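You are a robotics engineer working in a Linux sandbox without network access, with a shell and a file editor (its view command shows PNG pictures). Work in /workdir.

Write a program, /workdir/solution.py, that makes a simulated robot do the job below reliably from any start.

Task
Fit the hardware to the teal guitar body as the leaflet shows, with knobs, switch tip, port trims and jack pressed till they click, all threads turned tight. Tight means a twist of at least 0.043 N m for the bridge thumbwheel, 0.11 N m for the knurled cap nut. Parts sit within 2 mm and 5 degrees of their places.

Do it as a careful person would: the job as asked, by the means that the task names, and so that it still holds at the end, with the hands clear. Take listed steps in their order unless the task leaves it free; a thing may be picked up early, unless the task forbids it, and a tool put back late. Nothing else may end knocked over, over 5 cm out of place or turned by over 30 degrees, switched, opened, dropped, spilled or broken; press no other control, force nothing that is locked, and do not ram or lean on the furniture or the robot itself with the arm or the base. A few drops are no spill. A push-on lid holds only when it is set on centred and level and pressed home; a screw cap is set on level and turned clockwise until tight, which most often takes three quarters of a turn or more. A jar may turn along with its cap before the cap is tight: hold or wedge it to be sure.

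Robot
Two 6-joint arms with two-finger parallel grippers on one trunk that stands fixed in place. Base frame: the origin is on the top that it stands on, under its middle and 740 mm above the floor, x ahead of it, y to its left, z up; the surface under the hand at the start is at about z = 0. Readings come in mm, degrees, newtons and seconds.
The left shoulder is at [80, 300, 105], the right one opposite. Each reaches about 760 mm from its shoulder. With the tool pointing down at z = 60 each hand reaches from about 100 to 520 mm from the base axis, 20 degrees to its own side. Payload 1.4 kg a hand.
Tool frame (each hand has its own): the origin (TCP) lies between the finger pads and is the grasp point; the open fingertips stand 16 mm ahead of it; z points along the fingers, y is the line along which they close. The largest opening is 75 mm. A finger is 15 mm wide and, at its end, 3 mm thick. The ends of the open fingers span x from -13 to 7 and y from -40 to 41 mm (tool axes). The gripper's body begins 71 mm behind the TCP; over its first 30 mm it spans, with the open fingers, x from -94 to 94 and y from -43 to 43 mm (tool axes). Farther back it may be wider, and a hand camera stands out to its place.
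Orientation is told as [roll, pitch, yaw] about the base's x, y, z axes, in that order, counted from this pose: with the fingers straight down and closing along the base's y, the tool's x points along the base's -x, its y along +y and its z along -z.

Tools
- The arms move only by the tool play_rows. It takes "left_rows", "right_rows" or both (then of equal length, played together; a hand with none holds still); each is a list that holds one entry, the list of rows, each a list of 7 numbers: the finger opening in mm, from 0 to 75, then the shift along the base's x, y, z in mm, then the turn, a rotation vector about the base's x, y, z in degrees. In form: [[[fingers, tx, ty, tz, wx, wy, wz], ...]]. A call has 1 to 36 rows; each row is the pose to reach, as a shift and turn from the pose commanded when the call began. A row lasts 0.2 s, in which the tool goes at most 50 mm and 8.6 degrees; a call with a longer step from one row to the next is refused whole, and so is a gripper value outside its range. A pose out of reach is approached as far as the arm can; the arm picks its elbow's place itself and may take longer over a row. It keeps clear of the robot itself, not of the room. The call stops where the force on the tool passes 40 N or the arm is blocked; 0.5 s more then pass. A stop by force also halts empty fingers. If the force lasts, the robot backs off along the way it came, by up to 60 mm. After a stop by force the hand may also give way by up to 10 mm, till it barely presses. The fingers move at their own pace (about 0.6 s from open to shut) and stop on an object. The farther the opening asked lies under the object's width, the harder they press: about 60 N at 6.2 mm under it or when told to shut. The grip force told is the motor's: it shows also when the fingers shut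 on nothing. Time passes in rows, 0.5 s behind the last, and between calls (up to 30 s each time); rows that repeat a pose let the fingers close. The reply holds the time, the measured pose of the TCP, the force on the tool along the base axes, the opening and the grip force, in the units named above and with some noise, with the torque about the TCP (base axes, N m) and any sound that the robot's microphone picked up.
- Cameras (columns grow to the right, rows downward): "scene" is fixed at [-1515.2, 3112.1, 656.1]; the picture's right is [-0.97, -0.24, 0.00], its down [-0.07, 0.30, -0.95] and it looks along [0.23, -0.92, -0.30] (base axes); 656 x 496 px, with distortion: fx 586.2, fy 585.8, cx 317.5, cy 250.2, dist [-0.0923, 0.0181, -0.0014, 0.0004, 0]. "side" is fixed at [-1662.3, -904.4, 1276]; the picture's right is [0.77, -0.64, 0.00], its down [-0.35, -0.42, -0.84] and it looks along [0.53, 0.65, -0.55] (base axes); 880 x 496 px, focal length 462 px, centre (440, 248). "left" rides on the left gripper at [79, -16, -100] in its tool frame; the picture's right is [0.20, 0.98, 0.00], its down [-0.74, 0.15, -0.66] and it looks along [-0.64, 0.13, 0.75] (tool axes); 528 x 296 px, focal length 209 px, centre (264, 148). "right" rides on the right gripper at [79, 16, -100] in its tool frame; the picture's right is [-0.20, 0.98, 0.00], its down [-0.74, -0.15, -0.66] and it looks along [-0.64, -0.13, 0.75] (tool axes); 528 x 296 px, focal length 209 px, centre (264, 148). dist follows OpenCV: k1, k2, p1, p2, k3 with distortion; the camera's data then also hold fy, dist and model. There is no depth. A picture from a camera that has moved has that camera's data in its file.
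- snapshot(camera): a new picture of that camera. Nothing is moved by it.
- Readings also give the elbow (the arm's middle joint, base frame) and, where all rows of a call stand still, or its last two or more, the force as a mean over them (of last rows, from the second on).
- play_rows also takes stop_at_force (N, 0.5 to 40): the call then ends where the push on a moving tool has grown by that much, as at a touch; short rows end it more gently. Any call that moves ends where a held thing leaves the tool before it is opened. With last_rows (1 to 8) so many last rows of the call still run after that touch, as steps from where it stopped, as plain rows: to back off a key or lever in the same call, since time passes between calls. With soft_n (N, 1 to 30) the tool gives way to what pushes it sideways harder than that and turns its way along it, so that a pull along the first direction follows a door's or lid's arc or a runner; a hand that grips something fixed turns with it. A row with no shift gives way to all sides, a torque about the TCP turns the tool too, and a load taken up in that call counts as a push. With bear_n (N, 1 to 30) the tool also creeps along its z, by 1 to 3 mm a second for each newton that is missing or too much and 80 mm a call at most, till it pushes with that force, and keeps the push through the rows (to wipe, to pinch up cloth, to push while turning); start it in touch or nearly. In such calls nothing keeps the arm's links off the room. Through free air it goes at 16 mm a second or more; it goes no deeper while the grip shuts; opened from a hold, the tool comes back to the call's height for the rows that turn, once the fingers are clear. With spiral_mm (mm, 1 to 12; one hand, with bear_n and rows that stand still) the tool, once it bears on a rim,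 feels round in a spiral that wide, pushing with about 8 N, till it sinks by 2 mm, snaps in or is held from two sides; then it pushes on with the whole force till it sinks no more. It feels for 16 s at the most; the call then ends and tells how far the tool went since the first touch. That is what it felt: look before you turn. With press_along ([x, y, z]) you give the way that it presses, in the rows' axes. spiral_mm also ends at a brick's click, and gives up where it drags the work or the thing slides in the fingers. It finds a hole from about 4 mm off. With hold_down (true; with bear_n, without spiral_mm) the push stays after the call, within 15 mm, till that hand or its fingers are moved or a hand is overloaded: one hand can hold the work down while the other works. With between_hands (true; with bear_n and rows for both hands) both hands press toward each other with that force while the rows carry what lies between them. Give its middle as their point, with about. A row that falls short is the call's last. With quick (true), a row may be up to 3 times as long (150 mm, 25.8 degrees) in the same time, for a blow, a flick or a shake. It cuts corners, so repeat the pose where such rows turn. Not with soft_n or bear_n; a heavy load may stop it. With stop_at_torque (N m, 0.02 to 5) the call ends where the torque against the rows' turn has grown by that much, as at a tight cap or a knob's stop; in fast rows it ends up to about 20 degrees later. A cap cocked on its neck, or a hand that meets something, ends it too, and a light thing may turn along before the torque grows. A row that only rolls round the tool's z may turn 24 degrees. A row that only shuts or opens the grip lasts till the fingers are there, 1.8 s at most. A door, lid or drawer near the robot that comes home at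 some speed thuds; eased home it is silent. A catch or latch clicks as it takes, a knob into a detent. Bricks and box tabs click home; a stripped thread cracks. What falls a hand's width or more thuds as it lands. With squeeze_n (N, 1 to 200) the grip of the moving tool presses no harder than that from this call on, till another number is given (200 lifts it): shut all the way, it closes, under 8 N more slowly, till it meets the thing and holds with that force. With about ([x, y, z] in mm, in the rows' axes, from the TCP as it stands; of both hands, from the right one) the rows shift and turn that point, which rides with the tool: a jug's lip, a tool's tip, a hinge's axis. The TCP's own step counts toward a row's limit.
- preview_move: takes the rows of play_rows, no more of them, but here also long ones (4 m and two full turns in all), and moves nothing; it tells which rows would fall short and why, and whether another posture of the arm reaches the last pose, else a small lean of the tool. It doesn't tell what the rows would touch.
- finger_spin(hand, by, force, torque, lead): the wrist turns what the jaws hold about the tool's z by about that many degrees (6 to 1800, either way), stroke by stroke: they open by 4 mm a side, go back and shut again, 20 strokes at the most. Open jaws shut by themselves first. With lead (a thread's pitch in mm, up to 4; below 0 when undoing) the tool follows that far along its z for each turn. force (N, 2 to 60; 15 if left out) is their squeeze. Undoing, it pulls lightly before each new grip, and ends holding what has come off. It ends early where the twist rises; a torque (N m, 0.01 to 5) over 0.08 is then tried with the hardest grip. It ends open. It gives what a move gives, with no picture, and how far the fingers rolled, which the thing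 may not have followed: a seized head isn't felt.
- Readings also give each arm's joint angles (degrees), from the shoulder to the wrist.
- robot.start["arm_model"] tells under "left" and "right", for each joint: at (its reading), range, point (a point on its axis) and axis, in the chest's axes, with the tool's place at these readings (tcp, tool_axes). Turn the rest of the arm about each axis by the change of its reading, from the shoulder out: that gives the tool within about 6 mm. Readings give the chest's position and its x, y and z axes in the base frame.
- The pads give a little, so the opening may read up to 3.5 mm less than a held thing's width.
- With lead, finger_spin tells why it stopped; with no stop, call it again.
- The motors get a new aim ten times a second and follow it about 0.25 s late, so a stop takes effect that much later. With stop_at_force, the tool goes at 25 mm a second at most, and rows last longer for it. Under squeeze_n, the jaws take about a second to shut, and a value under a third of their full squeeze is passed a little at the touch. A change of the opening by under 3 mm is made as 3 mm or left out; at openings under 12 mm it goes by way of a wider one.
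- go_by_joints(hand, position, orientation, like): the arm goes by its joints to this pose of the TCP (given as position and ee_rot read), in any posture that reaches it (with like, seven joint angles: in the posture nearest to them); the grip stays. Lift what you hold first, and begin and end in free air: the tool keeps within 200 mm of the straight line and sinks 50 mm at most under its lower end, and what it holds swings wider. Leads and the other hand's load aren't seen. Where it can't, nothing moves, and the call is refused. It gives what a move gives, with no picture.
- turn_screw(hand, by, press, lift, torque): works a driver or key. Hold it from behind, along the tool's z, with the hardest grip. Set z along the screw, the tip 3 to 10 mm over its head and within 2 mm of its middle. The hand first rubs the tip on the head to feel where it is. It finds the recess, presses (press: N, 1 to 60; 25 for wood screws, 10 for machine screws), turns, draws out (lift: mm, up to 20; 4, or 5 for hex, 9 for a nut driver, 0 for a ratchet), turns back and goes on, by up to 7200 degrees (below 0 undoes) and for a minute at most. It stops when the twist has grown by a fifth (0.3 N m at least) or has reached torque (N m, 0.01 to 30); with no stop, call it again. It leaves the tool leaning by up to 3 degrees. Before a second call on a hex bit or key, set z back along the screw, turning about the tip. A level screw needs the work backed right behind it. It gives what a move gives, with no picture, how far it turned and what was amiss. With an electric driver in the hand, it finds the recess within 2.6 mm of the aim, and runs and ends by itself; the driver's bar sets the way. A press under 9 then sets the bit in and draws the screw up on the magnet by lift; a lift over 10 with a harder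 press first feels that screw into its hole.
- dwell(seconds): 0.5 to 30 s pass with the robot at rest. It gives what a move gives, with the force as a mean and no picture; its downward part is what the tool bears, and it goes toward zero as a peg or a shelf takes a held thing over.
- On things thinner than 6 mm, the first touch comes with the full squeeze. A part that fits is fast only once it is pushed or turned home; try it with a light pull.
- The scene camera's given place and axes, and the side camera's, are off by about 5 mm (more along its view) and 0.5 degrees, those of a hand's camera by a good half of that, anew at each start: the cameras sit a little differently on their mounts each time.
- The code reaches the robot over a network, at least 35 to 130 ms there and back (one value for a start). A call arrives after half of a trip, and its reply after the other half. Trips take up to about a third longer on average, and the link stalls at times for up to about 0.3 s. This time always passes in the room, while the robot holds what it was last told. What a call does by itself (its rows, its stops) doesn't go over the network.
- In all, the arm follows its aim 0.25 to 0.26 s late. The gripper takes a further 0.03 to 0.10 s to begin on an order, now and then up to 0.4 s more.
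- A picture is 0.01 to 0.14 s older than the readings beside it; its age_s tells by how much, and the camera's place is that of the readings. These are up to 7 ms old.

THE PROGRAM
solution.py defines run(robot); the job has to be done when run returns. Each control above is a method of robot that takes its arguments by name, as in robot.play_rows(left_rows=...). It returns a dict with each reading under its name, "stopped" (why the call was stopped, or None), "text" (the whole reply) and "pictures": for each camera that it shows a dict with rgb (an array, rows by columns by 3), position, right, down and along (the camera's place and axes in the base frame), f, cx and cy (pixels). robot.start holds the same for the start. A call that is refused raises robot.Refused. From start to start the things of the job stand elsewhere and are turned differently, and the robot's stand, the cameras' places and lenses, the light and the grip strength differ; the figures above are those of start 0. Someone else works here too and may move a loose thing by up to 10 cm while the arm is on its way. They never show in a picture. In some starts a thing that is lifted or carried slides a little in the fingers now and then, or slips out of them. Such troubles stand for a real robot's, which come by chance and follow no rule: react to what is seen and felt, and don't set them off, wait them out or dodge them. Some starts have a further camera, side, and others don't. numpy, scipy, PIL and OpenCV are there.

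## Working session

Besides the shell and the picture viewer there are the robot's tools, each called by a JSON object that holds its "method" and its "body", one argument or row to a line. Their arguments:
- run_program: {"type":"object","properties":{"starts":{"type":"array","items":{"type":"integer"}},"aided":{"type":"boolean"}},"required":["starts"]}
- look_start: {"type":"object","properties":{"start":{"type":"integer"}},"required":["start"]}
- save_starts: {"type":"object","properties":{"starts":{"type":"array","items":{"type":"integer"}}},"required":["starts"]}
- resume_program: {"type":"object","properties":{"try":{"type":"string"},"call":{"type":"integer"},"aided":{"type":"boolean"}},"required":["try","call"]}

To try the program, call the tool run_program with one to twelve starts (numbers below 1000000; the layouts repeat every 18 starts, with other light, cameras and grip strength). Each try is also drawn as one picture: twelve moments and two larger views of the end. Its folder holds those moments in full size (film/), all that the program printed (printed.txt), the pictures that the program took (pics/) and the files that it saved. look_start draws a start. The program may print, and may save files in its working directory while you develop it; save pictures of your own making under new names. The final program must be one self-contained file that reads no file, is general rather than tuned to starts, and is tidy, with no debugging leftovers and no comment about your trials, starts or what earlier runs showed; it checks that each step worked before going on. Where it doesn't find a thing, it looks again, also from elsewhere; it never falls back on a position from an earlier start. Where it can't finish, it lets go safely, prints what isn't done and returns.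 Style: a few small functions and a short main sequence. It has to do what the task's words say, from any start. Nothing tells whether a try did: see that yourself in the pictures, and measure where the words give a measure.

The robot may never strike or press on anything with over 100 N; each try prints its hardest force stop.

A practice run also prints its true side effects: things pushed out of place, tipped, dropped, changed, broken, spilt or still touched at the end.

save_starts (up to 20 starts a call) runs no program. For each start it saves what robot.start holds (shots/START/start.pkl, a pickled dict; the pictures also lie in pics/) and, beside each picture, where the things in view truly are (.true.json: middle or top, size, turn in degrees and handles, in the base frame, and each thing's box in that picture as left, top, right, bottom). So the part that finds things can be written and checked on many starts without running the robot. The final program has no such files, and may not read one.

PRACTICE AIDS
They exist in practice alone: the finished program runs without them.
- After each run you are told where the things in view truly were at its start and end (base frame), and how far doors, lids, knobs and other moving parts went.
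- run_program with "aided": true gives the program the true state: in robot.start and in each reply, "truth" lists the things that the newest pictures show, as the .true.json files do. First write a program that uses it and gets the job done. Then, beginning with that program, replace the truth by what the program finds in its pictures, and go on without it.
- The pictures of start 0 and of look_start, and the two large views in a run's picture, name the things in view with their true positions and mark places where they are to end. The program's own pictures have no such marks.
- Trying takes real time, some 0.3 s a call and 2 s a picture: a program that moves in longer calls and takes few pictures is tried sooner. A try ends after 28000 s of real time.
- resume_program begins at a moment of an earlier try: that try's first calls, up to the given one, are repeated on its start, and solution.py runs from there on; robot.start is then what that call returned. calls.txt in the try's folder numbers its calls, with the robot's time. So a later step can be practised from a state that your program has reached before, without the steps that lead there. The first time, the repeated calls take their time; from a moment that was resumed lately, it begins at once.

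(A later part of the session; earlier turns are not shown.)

{"method": "run_program", "body": {
  "starts": [37,38,39,40,41,42,43,44,45,47,50,53],
  "aided": true
}}

```text
start 37: the program ran to its end; ended at 2191 s after 1480 calls; force stops 0; side effects: none; picture: runs/020_start37/film.png
truly, at the start (base frame, mm): open black pickup middle [245.0, -358.0, 12.0], turned 2.0 degrees; covered silver pickup middle [395.0, -387.0, 12.0], turned 159.0 degrees; pickup ring middle [96.0, -457.0, 4.0], turned 33.0 degrees; pickup ring middle [448.0, -609.0, 4.0], turned -15.0 degrees; gold bridge middle [142.0, 134.0, 6.0], turned -58.0 degrees; silver tailpiece middle [427.0, 125.0, 6.0], turned -77.0 degrees; control panel middle [511.0, 212.0, 18.0], turned 9.0 degrees; black knob middle [439.0, 414.0, 9.0], turned -47.0 degrees; black knob middle [552.0, 320.0, 9.0], turned 91.0 degrees; bridge thumbwheel middle [265.0, -505.0, 23.0], turned -90.0 degrees; knurled cap nut middle [345.0, -505.0, 27.0], turned -90.0 degrees; bridge thumbwheel middle [305.0, -505.0, 23.0], turned -90.0 degrees; knurled cap nut middle [385.0, -505.0, 27.0], turned -90.0 degrees; amber switch tip middle [425.0, -505.0, 29.0], turned -90.0 degrees; small port trim middle [485.0, 300.0, 8.0], turned 49.0 degrees; small port trim middle [341.0, 230.0, 8.0], turned 87.0 degrees
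truly, at the end (base frame, mm): open black pickup middle [352.0, -88.0, 40.0], turned -90.0 degrees; covered silver pickup middle [351.0, -172.0, 40.0], turned -90.0 degrees; pickup ring middle [351.0, -172.0, 42.0], turned -90.0 degrees; pickup ring middle [351.0, -88.0, 42.0], turned -90.0 degrees; gold bridge middle [352.0, -43.0, 52.0], turned -90.0 degrees; silver tailpiece middle [352.0, 12.0, 47.0], turned -90.0 degrees; control panel middle [257.0, -40.0, 39.0], turned -90.0 degrees; black knob middle [258.0, 24.0, 51.0], turned -14.0 degrees; black knob middle [257.0, -69.0, 51.0], turned -1.0 degrees; black knob middle [258.0, -7.0, 51.0], turned -21.0 degrees; black knob middle [257.0, -38.0, 51.0], turned -11.0 degrees; bridge thumbwheel middle [389.0, -43.0, 43.0], turned 105.0 degrees; knurled cap nut middle [394.0, 12.0, 56.0], turned 74.0 degrees; bridge thumbwheel middle [315.0, -43.0, 43.0], turned -60.0 degrees; knurled cap nut middle [310.0, 12.0, 56.0], turned 69.0 degrees; jack socket middle [215.0, -25.0, 31.0], turned 149.0 degrees
silver pickup: the silver pickup is gone
silver pickup: something is in the way of the silver pickup
silver pickup: something is in the way of the silver pickup

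start 38: the program ran to its end; ended at 2143 s after 1472 calls; force stops 0; side effects: none; picture: runs/020_start38/film.png
truly, at the start (base frame, mm): open black pickup middle [283.0, -317.0, 12.0], turned 170.0 degrees; covered silver pickup middle [503.0, -266.0, 12.0], turned 168.0 degrees; pickup ring middle [330.0, -474.0, 4.0], turned -129.0 degrees; gold bridge middle [124.0, 168.0, 6.0], turned -122.0 degrees; silver tailpiece middle [383.0, 272.0, 6.0], turned 90.0 degrees; control panel middle [565.0, 328.0, 18.0], turned -21.0 degrees; black knob middle [445.0, 533.0, 9.0], turned 73.0 degrees; black knob middle [459.0, 231.0, 9.0], turned -156.0 degrees; black knob middle [387.0, 498.0, 9.0], turned 96.0 degrees; bridge thumbwheel middle [359.0, -374.0, 23.0], turned -86.0 degrees; knurled cap nut middle [439.0, -368.0, 27.0], turned -86.0 degrees; bridge thumbwheel middle [399.0, -371.0, 23.0], turned -86.0 degrees; knurled cap nut middle [479.0, -365.0, 27.0], turned -86.0 degrees; amber switch tip middle [519.0, -362.0, 29.0], turned -86.0 degrees; jack socket middle [246.0, -416.0, 10.0], turned 71.0 degrees; small port trim middle [313.0, 407.0, 8.0], turned 51.0 degrees
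truly, at the end (base frame, mm): open black pickup middle [352.0, 12.0, 40.0], turned -90.0 degrees; covered silver pickup middle [352.0, -72.0, 40.0], turned 90.0 degrees; pickup ring middle [352.0, -71.0, 42.0], turned -90.0 degrees; pickup ring middle [352.0, 11.0, 42.0], turned -90.0 degrees; gold bridge middle [351.0, 56.0, 52.0], turned -90.0 degrees; silver tailpiece middle [352.0, 112.0, 47.0], turned 90.0 degrees; control panel middle [257.0, 60.0, 39.0], turned -90.0 degrees; black knob middle [257.0, 61.0, 51.0], turned -5.0 degrees; black knob middle [257.0, 92.0, 51.0], turned 178.0 degrees; black knob middle [256.0, 123.0, 51.0], turned 117.0 degrees; black knob middle [257.0, 30.0, 51.0], turned -37.0 degrees; knurled cap nut middle [394.0, 112.0, 56.0], turned 31.0 degrees; bridge thumbwheel middle [315.0, 57.0, 43.0], turned 15.0 degrees; knurled cap nut middle [310.0, 112.0, 56.0], turned 13.0 degrees; amber switch tip middle [257.0, -4.0, 57.0], turned -164.0 degrees; jack socket middle [215.0, 74.0, 31.0], turned -178.0 degrees
knob: the knob was moved

start 39: the program ran to its end; ended at 2146 s after 1398 calls; force stops 0; side effects: none; picture: runs/020_start39/film.png
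truly, at the start (base frame, mm): open black pickup middle [160.0, -724.0, 12.0], turned 75.0 degrees; covered silver pickup middle [392.0, -541.0, 12.0], turned -177.0 degrees; pickup ring middle [196.0, -561.0, 4.0], turned -118.0 degrees; pickup ring middle [559.0, -597.0, 4.0], turned -76.0 degrees; gold bridge middle [291.0, -92.0, 6.0], turned 90.0 degrees; silver tailpiece middle [133.0, 73.0, 6.0], turned 129.0 degrees; control panel middle [363.0, -23.0, 18.0], turned 5.0 degrees; black knob middle [285.0, 168.0, 9.0], turned 126.0 degrees; black knob middle [415.0, 193.0, 9.0], turned 16.0 degrees; black knob middle [112.0, -19.0, 9.0], turned -145.0 degrees; black knob middle [483.0, 6.0, 9.0], turned 170.0 degrees; bridge thumbwheel middle [265.0, -705.0, 23.0], turned -90.0 degrees; knurled cap nut middle [345.0, -705.0, 27.0], turned -90.0 degrees; bridge thumbwheel middle [305.0, -705.0, 23.0], turned -90.0 degrees; knurled cap nut middle [385.0, -705.0, 27.0], turned -90.0 degrees; jack socket middle [222.0, -655.0, 10.0], turned -70.0 degrees
truly, at the end (base frame, mm): open black pickup middle [351.0, -288.0, 40.0], turned 90.0 degrees; covered silver pickup middle [352.0, -372.0, 40.0], turned -89.0 degrees; pickup ring middle [351.0, -288.0, 42.0], turned -89.0 degrees; pickup ring middle [352.0, -372.0, 42.0], turned -89.0 degrees; gold bridge middle [352.0, -243.0, 52.0], turned 90.0 degrees; silver tailpiece middle [351.0, -188.0, 47.0], turned 90.0 degrees; control panel middle [257.0, -240.0, 39.0], turned -90.0 degrees; black knob middle [257.0, -208.0, 51.0], turned -146.0 degrees; black knob middle [257.0, -270.0, 51.0], turned -18.0 degrees; black knob middle [257.0, -177.0, 51.0], turned 141.0 degrees; black knob middle [257.0, -239.0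, 51.0], turned -74.0 degrees; bridge thumbwheel middle [388.0, -243.0, 43.0], turned -16.0 degrees; knurled cap nut middle [393.0, -188.0, 56.0], turned 108.0 degrees; bridge thumbwheel middle [314.0, -243.0, 43.0], turned -165.0 degrees; knurled cap nut middle [309.0, -188.0, 56.0], turned -164.0 degrees; amber switch tip middle [257.0, -304.0, 56.0], turned -44.0 degrees

start 40: the program ran to its end; ended at 2153 s after 1505 calls; force stops 0; side effects: none; picture: runs/020_start40/film.png
truly, at the start (base frame, mm): open black pickup middle [126.0, 13.0, 12.0], turned 39.0 degrees; covered silver pickup middle [419.0, -82.0, 12.0], turned -20.0 degrees; pickup ring middle [334.0, -302.0, 4.0], turned 64.0 degrees; pickup ring middle [564.0, -87.0, 4.0], turned -49.0 degrees; gold bridge middle [291.0, 486.0, 6.0], turned -60.0 degrees; silver tailpiece middle [322.0, 593.0, 6.0], turned -85.0 degrees; control panel middle [383.0, 758.0, 18.0], turned 28.0 degrees; black knob middle [463.0, 601.0, 9.0], turned -67.0 degrees; black knob middle [123.0, 553.0, 9.0], turned 37.0 degrees; black knob middle [427.0, 497.0, 9.0], turned 108.0 degrees; black knob middle [508.0, 450.0, 9.0], turned -48.0 degrees; knurled cap nut middle [362.0, -181.0, 27.0], turned -84.0 degrees; amber switch tip middle [401.0, -177.0, 29.0], turned -84.0 degrees; jack socket middle [423.0, -269.0, 10.0], turned -16.0 degrees; small port trim middle [182.0, 461.0, 8.0], turned -27.0 degrees; large port trim middle [555.0, 616.0, 8.0], turned -101.0 degrees
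truly, at the end (base frame, mm): open black pickup middle [351.0, 212.0, 40.0], turned 90.0 degrees; covered silver pickup middle [352.0, 128.0, 40.0], turned -90.0 degrees; pickup ring middle [351.0, 213.0, 42.0], turned -90.0 degrees; pickup ring middle [351.0, 128.0, 42.0], turned 90.0 degrees; gold bridge middle [351.0, 257.0, 52.0], turned -90.0 degrees; silver tailpiece middle [351.0, 312.0, 47.0], turned -90.0 degrees; control panel middle [256.0, 259.0, 39.0], turned -90.0 degrees; black knob middle [256.0, 261.0, 51.0], turned 112.0 degrees; black knob middle [256.0, 292.0, 51.0], turned 36.0 degrees; black knob middle [255.0, 323.0, 51.0], turned 21.0 degrees; black knob middle [256.0, 230.0, 51.0], turned 148.0 degrees; bridge thumbwheel middle [388.0, 257.0, 43.0], turned -163.0 degrees; knurled cap nut middle [393.0, 312.0, 56.0], turned -15.0 degrees; bridge thumbwheel middle [314.0, 256.0, 43.0], turned -47.0 degrees; knurled cap nut middle [309.0, 311.0, 56.0], turned -19.0 degrees; small port trim middle [467.0, 277.0, 34.0], turned 79.0 degrees
bridge: the bridge is gone
bridge: the bridge is gone

start 41: the program ran to its end; ended at 2225 s after 1509 calls; force stops 0; side effects: none; picture: runs/020_start41/film.png
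truly, at the start (base frame, mm): open black pickup middle [646.0, -126.0, 12.0], turned 42.0 degrees; covered silver pickup middle [129.0, -44.0, 12.0], turned 44.0 degrees; pickup ring middle [311.0, -80.0, 4.0], turned -32.0 degrees; pickup ring middle [435.0, -126.0, 4.0], turned -126.0 degrees; gold bridge middle [553.0, 472.0, 6.0], turned -92.0 degrees; silver tailpiece middle [547.0, 641.0, 6.0], turned 76.0 degrees; control panel middle [405.0, 458.0, 18.0], turned -5.0 degrees; black knob middle [482.0, 528.0, 9.0], turned -166.0 degrees; amber switch tip middle [367.0, -236.0, 29.0], turned -91.0 degrees; jack socket middle [448.0, -316.0, 10.0], turned -32.0 degrees; large port trim middle [161.0, 551.0, 8.0], turned 29.0 degrees; teal guitar body middle [358.0, 201.0, 29.0], turned -90.0 degrees; peg board middle [307.0, -234.0, 13.0], turned -91.0 degrees; lid middle [615.0, -350.0, 88.0], turned -90.0 degrees; biscuit tin middle [615.0, -350.0, 43.0], turned -90.0 degrees; hardware leaflet middle [639.0, 200.0, 133.0], turned -91.0 degrees
truly, at the end (base frame, mm): open black pickup middle [352.0, 213.0, 40.0], turned -90.0 degrees; covered silver pickup middle [352.0, 129.0, 40.0], turned -90.0 degrees; pickup ring middle [351.0, 213.0, 42.0], turned 90.0 degrees; pickup ring middle [352.0, 129.0, 42.0], turned -90.0 degrees; gold bridge middle [352.0, 258.0, 52.0], turned -90.0 degrees; silver tailpiece middle [352.0, 313.0, 47.0], turned 90.0 degrees; control panel middle [256.0, 260.0, 39.0], turned -90.0 degrees; black knob middle [256.0, 324.0, 51.0], turned -161.0 degrees; black knob middle [256.0, 293.0, 51.0], turned -155.0 degrees; black knob middle [256.0, 231.0, 51.0], turned -88.0 degrees; black knob middle [256.0, 262.0, 51.0],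 turned -89.0 degrees; bridge thumbwheel middle [389.0, 258.0, 43.0], turned -48.0 degrees; knurled cap nut middle [394.0, 313.0, 56.0], turned -122.0 degrees; bridge thumbwheel middle [315.0, 258.0, 43.0], turned -33.0 degrees; knurled cap nut middle [310.0, 312.0, 56.0], turned -19.0 degrees; jack socket middle [215.0, 275.0, 31.0], turned 117.0 degrees
cap nut: the cap nut is gone
small port trim: the small port trim is not where it was

start 42: the program ran to its end; ended at 1922 s after 1278 calls; force stops 0; side effects: none; picture: runs/020_start42/film.png
truly, at the start (base frame, mm): open black pickup middle [442.0, 55.0, 12.0], turned -175.0 degrees; covered silver pickup middle [103.0, -54.0, 12.0], turned -79.0 degrees; pickup ring middle [60.0, 140.0, 4.0], turned -89.0 degrees; pickup ring middle [234.0, -210.0, 4.0], turned 50.0 degrees; gold bridge middle [374.0, 675.0, 6.0], turned 3.0 degrees; silver tailpiece middle [445.0, 562.0, 6.0], turned -52.0 degrees; control panel middle [558.0, 806.0, 18.0], turned -11.0 degrees; black knob middle [303.0, 531.0, 9.0], turned -42.0 degrees; black knob middle [339.0, 595.0, 9.0], turned 16.0 degrees; amber switch tip middle [451.0, -42.0, 29.0], turned -93.0 degrees; jack socket middle [561.0, -6.0, 10.0], turned 159.0 degrees; large port trim middle [244.0, 749.0, 8.0], turned 170.0 degrees; small port trim middle [484.0, 640.0, 8.0], turned 129.0 degrees; teal guitar body middle [358.0, 301.0, 29.0], turned -90.0 degrees; lid middle [615.0, -250.0, 88.0], turned -90.0 degrees; hardware leaflet middle [644.0, 300.0, 133.0], turned -90.0 degrees
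truly, at the end (base frame, mm): open black pickup middle [353.0, 312.0, 40.0], turned -90.0 degrees; covered silver pickup middle [352.0, 229.0, 40.0], turned -90.0 degrees; pickup ring middle [352.0, 229.0, 42.0], turned 90.0 degrees; pickup ring middle [353.0, 313.0, 42.0], turned 90.0 degrees; gold bridge middle [352.0, 358.0, 52.0], turned -90.0 degrees; silver tailpiece middle [353.0, 413.0, 47.0], turned -90.0 degrees; control panel middle [256.0, 361.0, 39.0], turned -90.0 degrees; black knob middle [256.0, 424.0, 51.0], turned -42.0 degrees; black knob middle [256.0, 393.0, 51.0], turned -146.0 degrees; black knob middle [256.0, 362.0, 51.0], turned 12.0 degrees; black knob middle [256.0, 331.0, 51.0], turned -77.0 degrees; bridge thumbwheel middle [389.0, 357.0, 43.0], turned 150.0 degrees; knurled cap nut middle [394.0, 412.0, 56.0], turned -41.0 degrees; bridge thumbwheel middle [315.0, 357.0, 43.0], turned 63.0 degrees; amber switch tip middle [256.0, 297.0, 56.0], turned -45.0 degrees; jack socket middle [215.0, 375.0, 31.0], turned 83.0 degrees
cap nut: the cap nut is gone
cap nut: the cap nut is gone
cap nut: the cap nut is gone
cap nut: the cap nut is gone
cap nut: the cap nut is gone
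cap nut: the cap nut is gone
cap nut: the cap nut is gone
cap nut: the cap nut is gone
cap nut: the cap nut is gone
cap nut: the cap nut is gone
cap nut: the cap nut is gone
cap nut: the cap nut is gone
FAILED the cap nut could not be fitted

start 43: the program ran to its end; ended at 2465 s after 1579 calls; force stops 0; side effects: none; picture: runs/020_start43/film.png
truly, at the start (base frame, mm): open black pickup middle [446.0, 18.0, 12.0], turned 89.0 degrees; covered silver pickup middle [601.0, -97.0, 12.0], turned -70.0 degrees; pickup ring middle [300.0, -225.0, 4.0], turned 8.0 degrees; gold bridge middle [177.0, 517.0, 6.0], turned 77.0 degrees; silver tailpiece middle [532.0, 643.0, 6.0], turned 29.0 degrees; control panel middle [383.0, 575.0, 18.0], turned 40.0 degrees; black knob middle [527.0, 548.0, 9.0], turned -169.0 degrees; knurled cap nut middle [392.0, -91.0, 27.0], turned -85.0 degrees; amber switch tip middle [432.0, -88.0, 29.0], turned -85.0 degrees; small port trim middle [256.0, 859.0, 8.0], turned 109.0 degrees; large port trim middle [246.0, 740.0, 8.0], turned -40.0 degrees; small port trim middle [535.0, 781.0, 8.0], turned -84.0 degrees; teal guitar body middle [358.0, 301.0, 29.0], turned -90.0 degrees; lid middle [615.0, -250.0, 88.0], turned -90.0 degrees; hardware leaflet middle [644.0, 300.0, 133.0], turned -90.0 degrees; peg board middle [372.0, -93.0, 13.0], turned -85.0 degrees
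truly, at the end (base frame, mm): open black pickup middle [351.0, 313.0, 40.0], turned 90.0 degrees; covered silver pickup middle [667.0, -105.0, 12.0], turned -74.0 degrees; pickup ring middle [351.0, 313.0, 42.0], turned 90.0 degrees; gold bridge middle [352.0, 357.0, 46.0], turned -90.0 degrees; silver tailpiece middle [352.0, 413.0, 47.0], turned -90.0 degrees; control panel middle [257.0, 360.0, 39.0], turned -90.0 degrees; black knob middle [257.0, 393.0, 51.0], turned -50.0 degrees; black knob middle [257.0, 424.0, 51.0], turned 16.0 degrees; black knob middle [257.0, 362.0, 51.0], turned 7.0 degrees; black knob middle [257.0, 331.0, 51.0], turned 117.0 degrees; knurled cap nut middle [394.0, 412.0, 56.0], turned -179.0 degrees; amber switch tip middle [257.0, 297.0, 56.0], turned -30.0 degrees; jack socket middle [215.0, 375.0, 31.0], turned 109.0 degrees; small port trim middle [468.0, 377.0, 34.0], turned 92.0 degrees; large port trim middle [460.0, 338.0, 34.0], turned 94.0 degrees; small port trim middle [445.0, 294.0, 34.0], turned -70.0 degrees
silver pickup: the silver pickup is gone
FAILED the silver pickup is out of reach
cap nut: the cap nut is gone
cap nut: the cap nut is gone
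cap nut: the cap nut is gone
cap nut: the cap nut is gone
cap nut: the cap nut is gone
cap nut: the cap nut is gone
FAILED no cap nut was found
thumbwheel: the thumbwheel is gone
thumbwheel: the thumbwheel is gone
thumbwheel: the thumbwheel is gone
thumbwheel: the thumbwheel is gone
thumbwheel: the thumbwheel is gone
thumbwheel: the thumbwheel is gone
thumbwheel: the thumbwheel is gone
thumbwheel: the thumbwheel is gone
thumbwheel: the thumbwheel is gone
thumbwheel: the thumbwheel is gone
thumbwheel: the thumbwheel is gone
thumbwheel: the thumbwheel is gone
FAILED the thumbwheel could not be fitted
thumbwheel: the thumbwheel is gone
thumbwheel: the thumbwheel is gone
thumbwheel: the thumbwheel is gone
thumbwheel: the thumbwheel is gone
thumbwheel: the thumbwheel is gone
thumbwheel: the thumbwheel is gone
thumbwheel: the thumbwheel is gone
thumbwheel: the thumbwheel is gone
thumbwheel: the thumbwheel is gone
thumbwheel: the thumbwheel is gone
thumbwheel: the thumbwheel is gone
thumbwheel: the thumbwheel is gone
FAILED the thumbwheel could not be fitted

start 44: the program ran to its end; ended at 2943 s after 1868 calls; force stops 0; side effects: none; picture: runs/020_start44/film.png
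truly, at the start (base frame, mm): open black pickup middle [78.0, -455.0, 12.0], turned -148.0 degrees; covered silver pickup middle [257.0, -608.0, 12.0], turned -97.0 degrees; pickup ring middle [325.0, -809.0, 4.0], turned -132.0 degrees; pickup ring middle [450.0, -547.0, 4.0], turned 44.0 degrees; gold bridge middle [352.0, 235.0, 6.0], turned 102.0 degrees; silver tailpiece middle [525.0, 113.0, 6.0], turned 89.0 degrees; control panel middle [436.0, -79.0, 18.0], turned -1.0 degrees; black knob middle [513.0, 50.0, 9.0], turned -42.0 degrees; black knob middle [477.0, 166.0, 9.0], turned 2.0 degrees; jack socket middle [551.0, -669.0, 10.0], turned 150.0 degrees; large port trim middle [419.0, 66.0, 8.0], turned 164.0 degrees; teal guitar body middle [358.0, -299.0, 29.0], turned -90.0 degrees; hardware leaflet middle [642.0, -187.0, 133.0], turned -91.0 degrees; peg board middle [367.0, -693.0, 13.0], turned -86.0 degrees
truly, at the end (base frame, mm): open black pickup middle [351.0, -287.0, 40.0], turned -90.0 degrees; covered silver pickup middle [351.0, -372.0, 40.0], turned -90.0 degrees; pickup ring middle [351.0, -372.0, 42.0], turned -90.0 degrees; pickup ring middle [350.0, -287.0, 42.0], turned 90.0 degrees; gold bridge middle [351.0, -243.0, 46.0], turned -90.0 degrees; silver tailpiece middle [350.0, -188.0, 47.0], turned -90.0 degrees; control panel middle [256.0, -241.0, 39.0], turned -90.0 degrees; black knob middle [256.0, -270.0, 51.0], turned -10.0 degrees; black knob middle [256.0, -208.0, 51.0], turned -57.0 degrees; black knob middle [256.0, -239.0, 51.0], turned -176.0 degrees; black knob middle [256.0, -177.0, 51.0], turned -128.0 degrees; knurled cap nut middle [392.0, -188.0, 56.0], turned 109.0 degrees; knurled cap nut middle [308.0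, -188.0, 56.0], turned -28.0 degrees; amber switch tip middle [256.0, -304.0, 56.0], turned -165.0 degrees; large port trim middle [459.0, -262.0, 34.0], turned -105.0 degrees; small port trim middle [467.0, -222.0, 34.0], turned 46.0 degrees
thumbwheel: the thumbwheel is gone
thumbwheel: the thumbwheel is gone
thumbwheel: the thumbwheel is gone
thumbwheel: the thumbwheel is gone
thumbwheel: the thumbwheel is gone
thumbwheel: the thumbwheel is gone
thumbwheel: the thumbwheel is gone
thumbwheel: the thumbwheel is gone
thumbwheel: the thumbwheel is gone
FAILED no thumbwheel was found
thumbwheel: the thumbwheel is gone
FAILED no thumbwheel was found
jack: the jack is not where it was
jack: the jack is gone
FAILED no jack was found

start 45: the program ran to its end; ended at 2211 s after 1462 calls; force stops 0; side effects: none; picture: runs/020_start45/film.png
truly, at the start (base frame, mm): open black pickup middle [186.0, -159.0, 12.0], turned -8.0 degrees; covered silver pickup middle [291.0, -142.0, 12.0], turned -152.0 degrees; pickup ring middle [366.0, -254.0, 4.0], turned -89.0 degrees; pickup ring middle [528.0, -178.0, 4.0], turned 169.0 degrees; gold bridge middle [233.0, 401.0, 6.0], turned 2.0 degrees; silver tailpiece middle [323.0, 521.0, 6.0], turned 75.0 degrees; control panel middle [358.0, 415.0, 18.0], turned 155.0 degrees; black knob middle [229.0, 498.0, 9.0], turned 29.0 degrees; black knob middle [486.0, 431.0, 9.0], turned 122.0 degrees; black knob middle [283.0, 311.0, 9.0], turned -151.0 degrees; amber switch tip middle [336.0, -325.0, 29.0], turned -82.0 degrees; jack socket middle [452.0, -267.0, 10.0], turned -37.0 degrees; large port trim middle [586.0, 443.0, 8.0], turned -40.0 degrees; small port trim middle [608.0, 531.0,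 8.0], turned 173.0 degrees; peg board middle [277.0, -333.0, 13.0], turned -82.0 degrees; lid middle [615.0, -450.0, 88.0], turned -90.0 degrees
truly, at the end (base frame, mm): open black pickup middle [352.0, 113.0, 40.0], turned 90.0 degrees; covered silver pickup middle [351.0, 29.0, 40.0], turned 90.0 degrees; pickup ring middle [351.0, 29.0, 42.0], turned -90.0 degrees; pickup ring middle [352.0, 113.0, 42.0], turned 90.0 degrees; gold bridge middle [351.0, 158.0, 52.0], turned -90.0 degrees; silver tailpiece middle [351.0, 213.0, 47.0], turned 90.0 degrees; control panel middle [256.0, 160.0, 39.0], turned -90.0 degrees; black knob middle [256.0, 193.0, 51.0], turned 28.0 degrees; black knob middle [256.0, 131.0, 51.0], turned -57.0 degrees; black knob middle [256.0, 162.0, 51.0], turned -154.0 degrees; black knob middle [256.0, 224.0, 51.0], turned -150.0 degrees; bridge thumbwheel middle [389.0, 158.0, 43.0], turned 44.0 degrees; knurled cap nut middle [393.0, 213.0, 56.0], turned 61.0 degrees; bridge thumbwheel middle [315.0, 158.0, 43.0], turned 54.0 degrees; knurled cap nut middle [309.0, 213.0, 56.0], turned 5.0 degrees; amber switch tip middle [256.0, 97.0, 56.0], turned -165.0 degrees

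start 47: the program ran to its end; ended at 2130 s after 1383 calls; force stops 0; side effects: none; picture: runs/020_start47/film.png
truly, at the start (base frame, mm): open black pickup middle [142.0, -584.0, 12.0], turned 3.0 degrees; covered silver pickup middle [407.0, -580.0, 12.0], turned -81.0 degrees; pickup ring middle [415.0, -817.0, 4.0], turned -41.0 degrees; pickup ring middle [339.0, -648.0, 4.0], turned 90.0 degrees; gold bridge middle [239.0, 34.0, 6.0], turned 150.0 degrees; silver tailpiece middle [350.0, 47.0, 6.0], turned 91.0 degrees; control panel middle [375.0, 168.0, 18.0], turned -82.0 degrees; black knob middle [533.0, 143.0, 9.0], turned -151.0 degrees; black knob middle [454.0, -1.0, 9.0], turned -108.0 degrees; black knob middle [114.0, -104.0, 9.0], turned -54.0 degrees; black knob middle [516.0, -61.0, 9.0], turned -31.0 degrees; bridge thumbwheel middle [265.0, -705.0, 23.0], turned -90.0 degrees; knurled cap nut middle [345.0, -705.0, 27.0], turned -90.0 degrees; bridge thumbwheel middle [305.0, -705.0, 23.0], turned -90.0 degrees; knurled cap nut middle [385.0, -705.0, 27.0], turned -90.0 degrees; jack socket middle [334.0, -539.0, 10.0], turned -32.0 degrees
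truly, at the end (base frame, mm): open black pickup middle [350.0, -288.0, 40.0], turned 90.0 degrees; covered silver pickup middle [351.0, -372.0, 40.0], turned -90.0 degrees; pickup ring middle [350.0, -372.0, 42.0], turned -90.0 degrees; pickup ring middle [350.0, -288.0, 42.0], turned 90.0 degrees; gold bridge middle [350.0, -243.0, 52.0], turned 90.0 degrees; silver tailpiece middle [350.0, -188.0, 47.0], turned 90.0 degrees; control panel middle [255.0, -240.0, 39.0], turned -90.0 degrees; black knob middle [255.0, -270.0, 51.0], turned 117.0 degrees; black knob middle [255.0, -208.0, 51.0], turned -123.0 degrees; black knob middle [254.0, -177.0, 51.0], turned -69.0 degrees; black knob middle [255.0, -239.0, 51.0], turned -119.0 degrees; knurled cap nut middle [392.0, -188.0, 56.0], turned 108.0 degrees; bridge thumbwheel middle [313.0, -243.0, 43.0], turned -166.0 degrees; knurled cap nut middle [308.0, -188.0, 56.0], turned -164.0 degrees; amber switch tip middle [255.0, -304.0, 57.0], turned -46.0 degrees; jack socket middle [213.0, -226.0, 31.0], turned 108.0 degrees
silver pickup: the silver pickup is gone

start 50: the program ran to its end; ended at 2236 s after 1488 calls; force stops 0; side effects: none; picture: runs/020_start50/film.png
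truly, at the start (base frame, mm): open black pickup middle [127.0, -154.0, 12.0], turned 39.0 degrees; covered silver pickup middle [392.0, -398.0, 12.0], turned -113.0 degrees; pickup ring middle [285.0, -183.0, 4.0], turned -165.0 degrees; pickup ring middle [407.0, -162.0, 4.0], turned -97.0 degrees; gold bridge middle [557.0, 416.0, 6.0], turned 135.0 degrees; silver tailpiece middle [346.0, 320.0, 6.0], turned 91.0 degrees; control panel middle [374.0, 405.0, 18.0], turned 4.0 degrees; black knob middle [464.0, 454.0, 9.0], turned 78.0 degrees; black knob middle [399.0, 547.0, 9.0], turned -157.0 degrees; black knob middle [526.0, 351.0, 9.0], turned -48.0 degrees; knurled cap nut middle [345.0, -305.0, 27.0], turned -90.0 degrees; knurled cap nut middle [385.0, -305.0, 27.0], turned -90.0 degrees; amber switch tip middle [425.0, -305.0, 29.0], turned -90.0 degrees; large port trim middle [293.0, 497.0, 8.0], turned -102.0 degrees; small port trim middle [394.0, 495.0, 8.0], turned -168.0 degrees; peg board middle [365.0, -305.0, 13.0], turned -90.0 degrees
truly, at the end (base frame, mm): open black pickup middle [351.0, 113.0, 40.0], turned -90.0 degrees; covered silver pickup middle [351.0, 29.0, 40.0], turned -89.0 degrees; pickup ring middle [351.0, 113.0, 42.0], turned -90.0 degrees; pickup ring middle [351.0, 29.0, 42.0], turned -89.0 degrees; gold bridge middle [351.0, 158.0, 52.0], turned 91.0 degrees; silver tailpiece middle [351.0, 213.0, 47.0], turned 90.0 degrees; control panel middle [256.0, 160.0, 39.0], turned -90.0 degrees; black knob middle [256.0, 193.0, 51.0], turned -67.0 degrees; black knob middle [256.0, 224.0, 51.0], turned 88.0 degrees; black knob middle [256.0, 131.0, 51.0], turned -60.0 degrees; black knob middle [256.0, 162.0, 51.0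], turned -175.0 degrees; bridge thumbwheel middle [314.0, 158.0, 43.0], turned -179.0 degrees; knurled cap nut middle [309.0, 213.0, 56.0], turned 9.0 degrees; amber switch tip middle [256.0, 97.0, 56.0], turned 150.0 degrees; jack socket middle [214.0, 175.0, 31.0], turned 57.0 degrees; small port trim middle [444.0, 95.0, 34.0], turned 39.0 degrees
bridge: the bridge is gone
switch tip: the switch tip is gone
knob: the left arm fell short

start 53: the program ran to its end; ended at 2129 s after 1423 calls; force stops 0; side effects: none; picture: runs/020_start53/film.png
truly, at the start (base frame, mm): open black pickup middle [330.0, -434.0, 12.0], turned -22.0 degrees; covered silver pickup middle [502.0, -148.0, 12.0], turned -175.0 degrees; pickup ring middle [207.0, -163.0, 4.0], turned 38.0 degrees; gold bridge middle [287.0, 489.0, 6.0], turned 134.0 degrees; silver tailpiece middle [592.0, 571.0, 6.0], turned 101.0 degrees; control panel middle [385.0, 368.0, 18.0], turned -4.0 degrees; black knob middle [418.0, 309.0, 9.0], turned -175.0 degrees; black knob middle [515.0, 499.0, 9.0], turned 46.0 degrees; knurled cap nut middle [338.0, -301.0, 27.0], turned -93.0 degrees; knurled cap nut middle [378.0, -303.0, 27.0], turned -93.0 degrees; amber switch tip middle [418.0, -305.0, 29.0], turned -93.0 degrees; jack socket middle [478.0, -371.0, 10.0], turned 150.0 degrees; large port trim middle [268.0, 586.0, 8.0], turned -83.0 degrees; small port trim middle [429.0, 464.0, 8.0], turned 21.0 degrees; peg board middle [358.0, -302.0, 13.0], turned -93.0 degrees; teal guitar body middle [358.0, 101.0, 29.0], turned -90.0 degrees
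truly, at the end (base frame, mm): open black pickup middle [352.0, 112.0, 40.0], turned 90.0 degrees; covered silver pickup middle [352.0, 28.0, 40.0], turned 90.0 degrees; pickup ring middle [351.0, 113.0, 42.0], turned 90.0 degrees; pickup ring middle [351.0, 28.0, 42.0], turned 90.0 degrees; gold bridge middle [353.0, 158.0, 52.0], turned 90.0 degrees; silver tailpiece middle [352.0, 213.0, 47.0], turned 90.0 degrees; control panel middle [257.0, 160.0, 39.0], turned -90.0 degrees; black knob middle [257.0, 131.0, 51.0], turned 164.0 degrees; black knob middle [257.0, 224.0, 51.0], turned -174.0 degrees; black knob middle [257.0, 193.0, 51.0], turned -61.0 degrees; black knob middle [257.0, 162.0, 51.0], turned -152.0 degrees; bridge thumbwheel middle [389.0, 157.0, 43.0], turned 75.0 degrees; knurled cap nut middle [394.0, 212.0, 56.0], turned 76.0 degrees; bridge thumbwheel middle [315.0, 157.0, 43.0], turned -29.0 degrees; knurled cap nut middle [310.0, 212.0, 56.0], turned -29.0 degrees; amber switch tip middle [257.0, 97.0, 56.0], turned -30.0 degrees
large port trim: the large port trim is gone
```

```bash
cd /workdir; ls; ls runs | tail -15; wc -l src/*.py
```

```text
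build.py
dev
pics
runs
shots
solution.py
src
src_v2
src_v3
src_v4
start0
tmp
018_start34
019_start0
019_start18
020_start37
020_start38
020_start39
020_start40
020_start41
020_start42
020_start43
020_start44
020_start45
020_start47
020_start50
020_start53
   138 src/p1_geo.py
   188 src/p2_shapes.py
   249 src/p3_vision.py
   145 src/p4_gauge.py
   304 src/p5_scene.py
   284 src/p6_arm.py
   152 src/p7_cell.py
   167 src/p8a_plan.py
   432 src/p8b_skills.py
    36 src/p9_main.py
  2095 total
```

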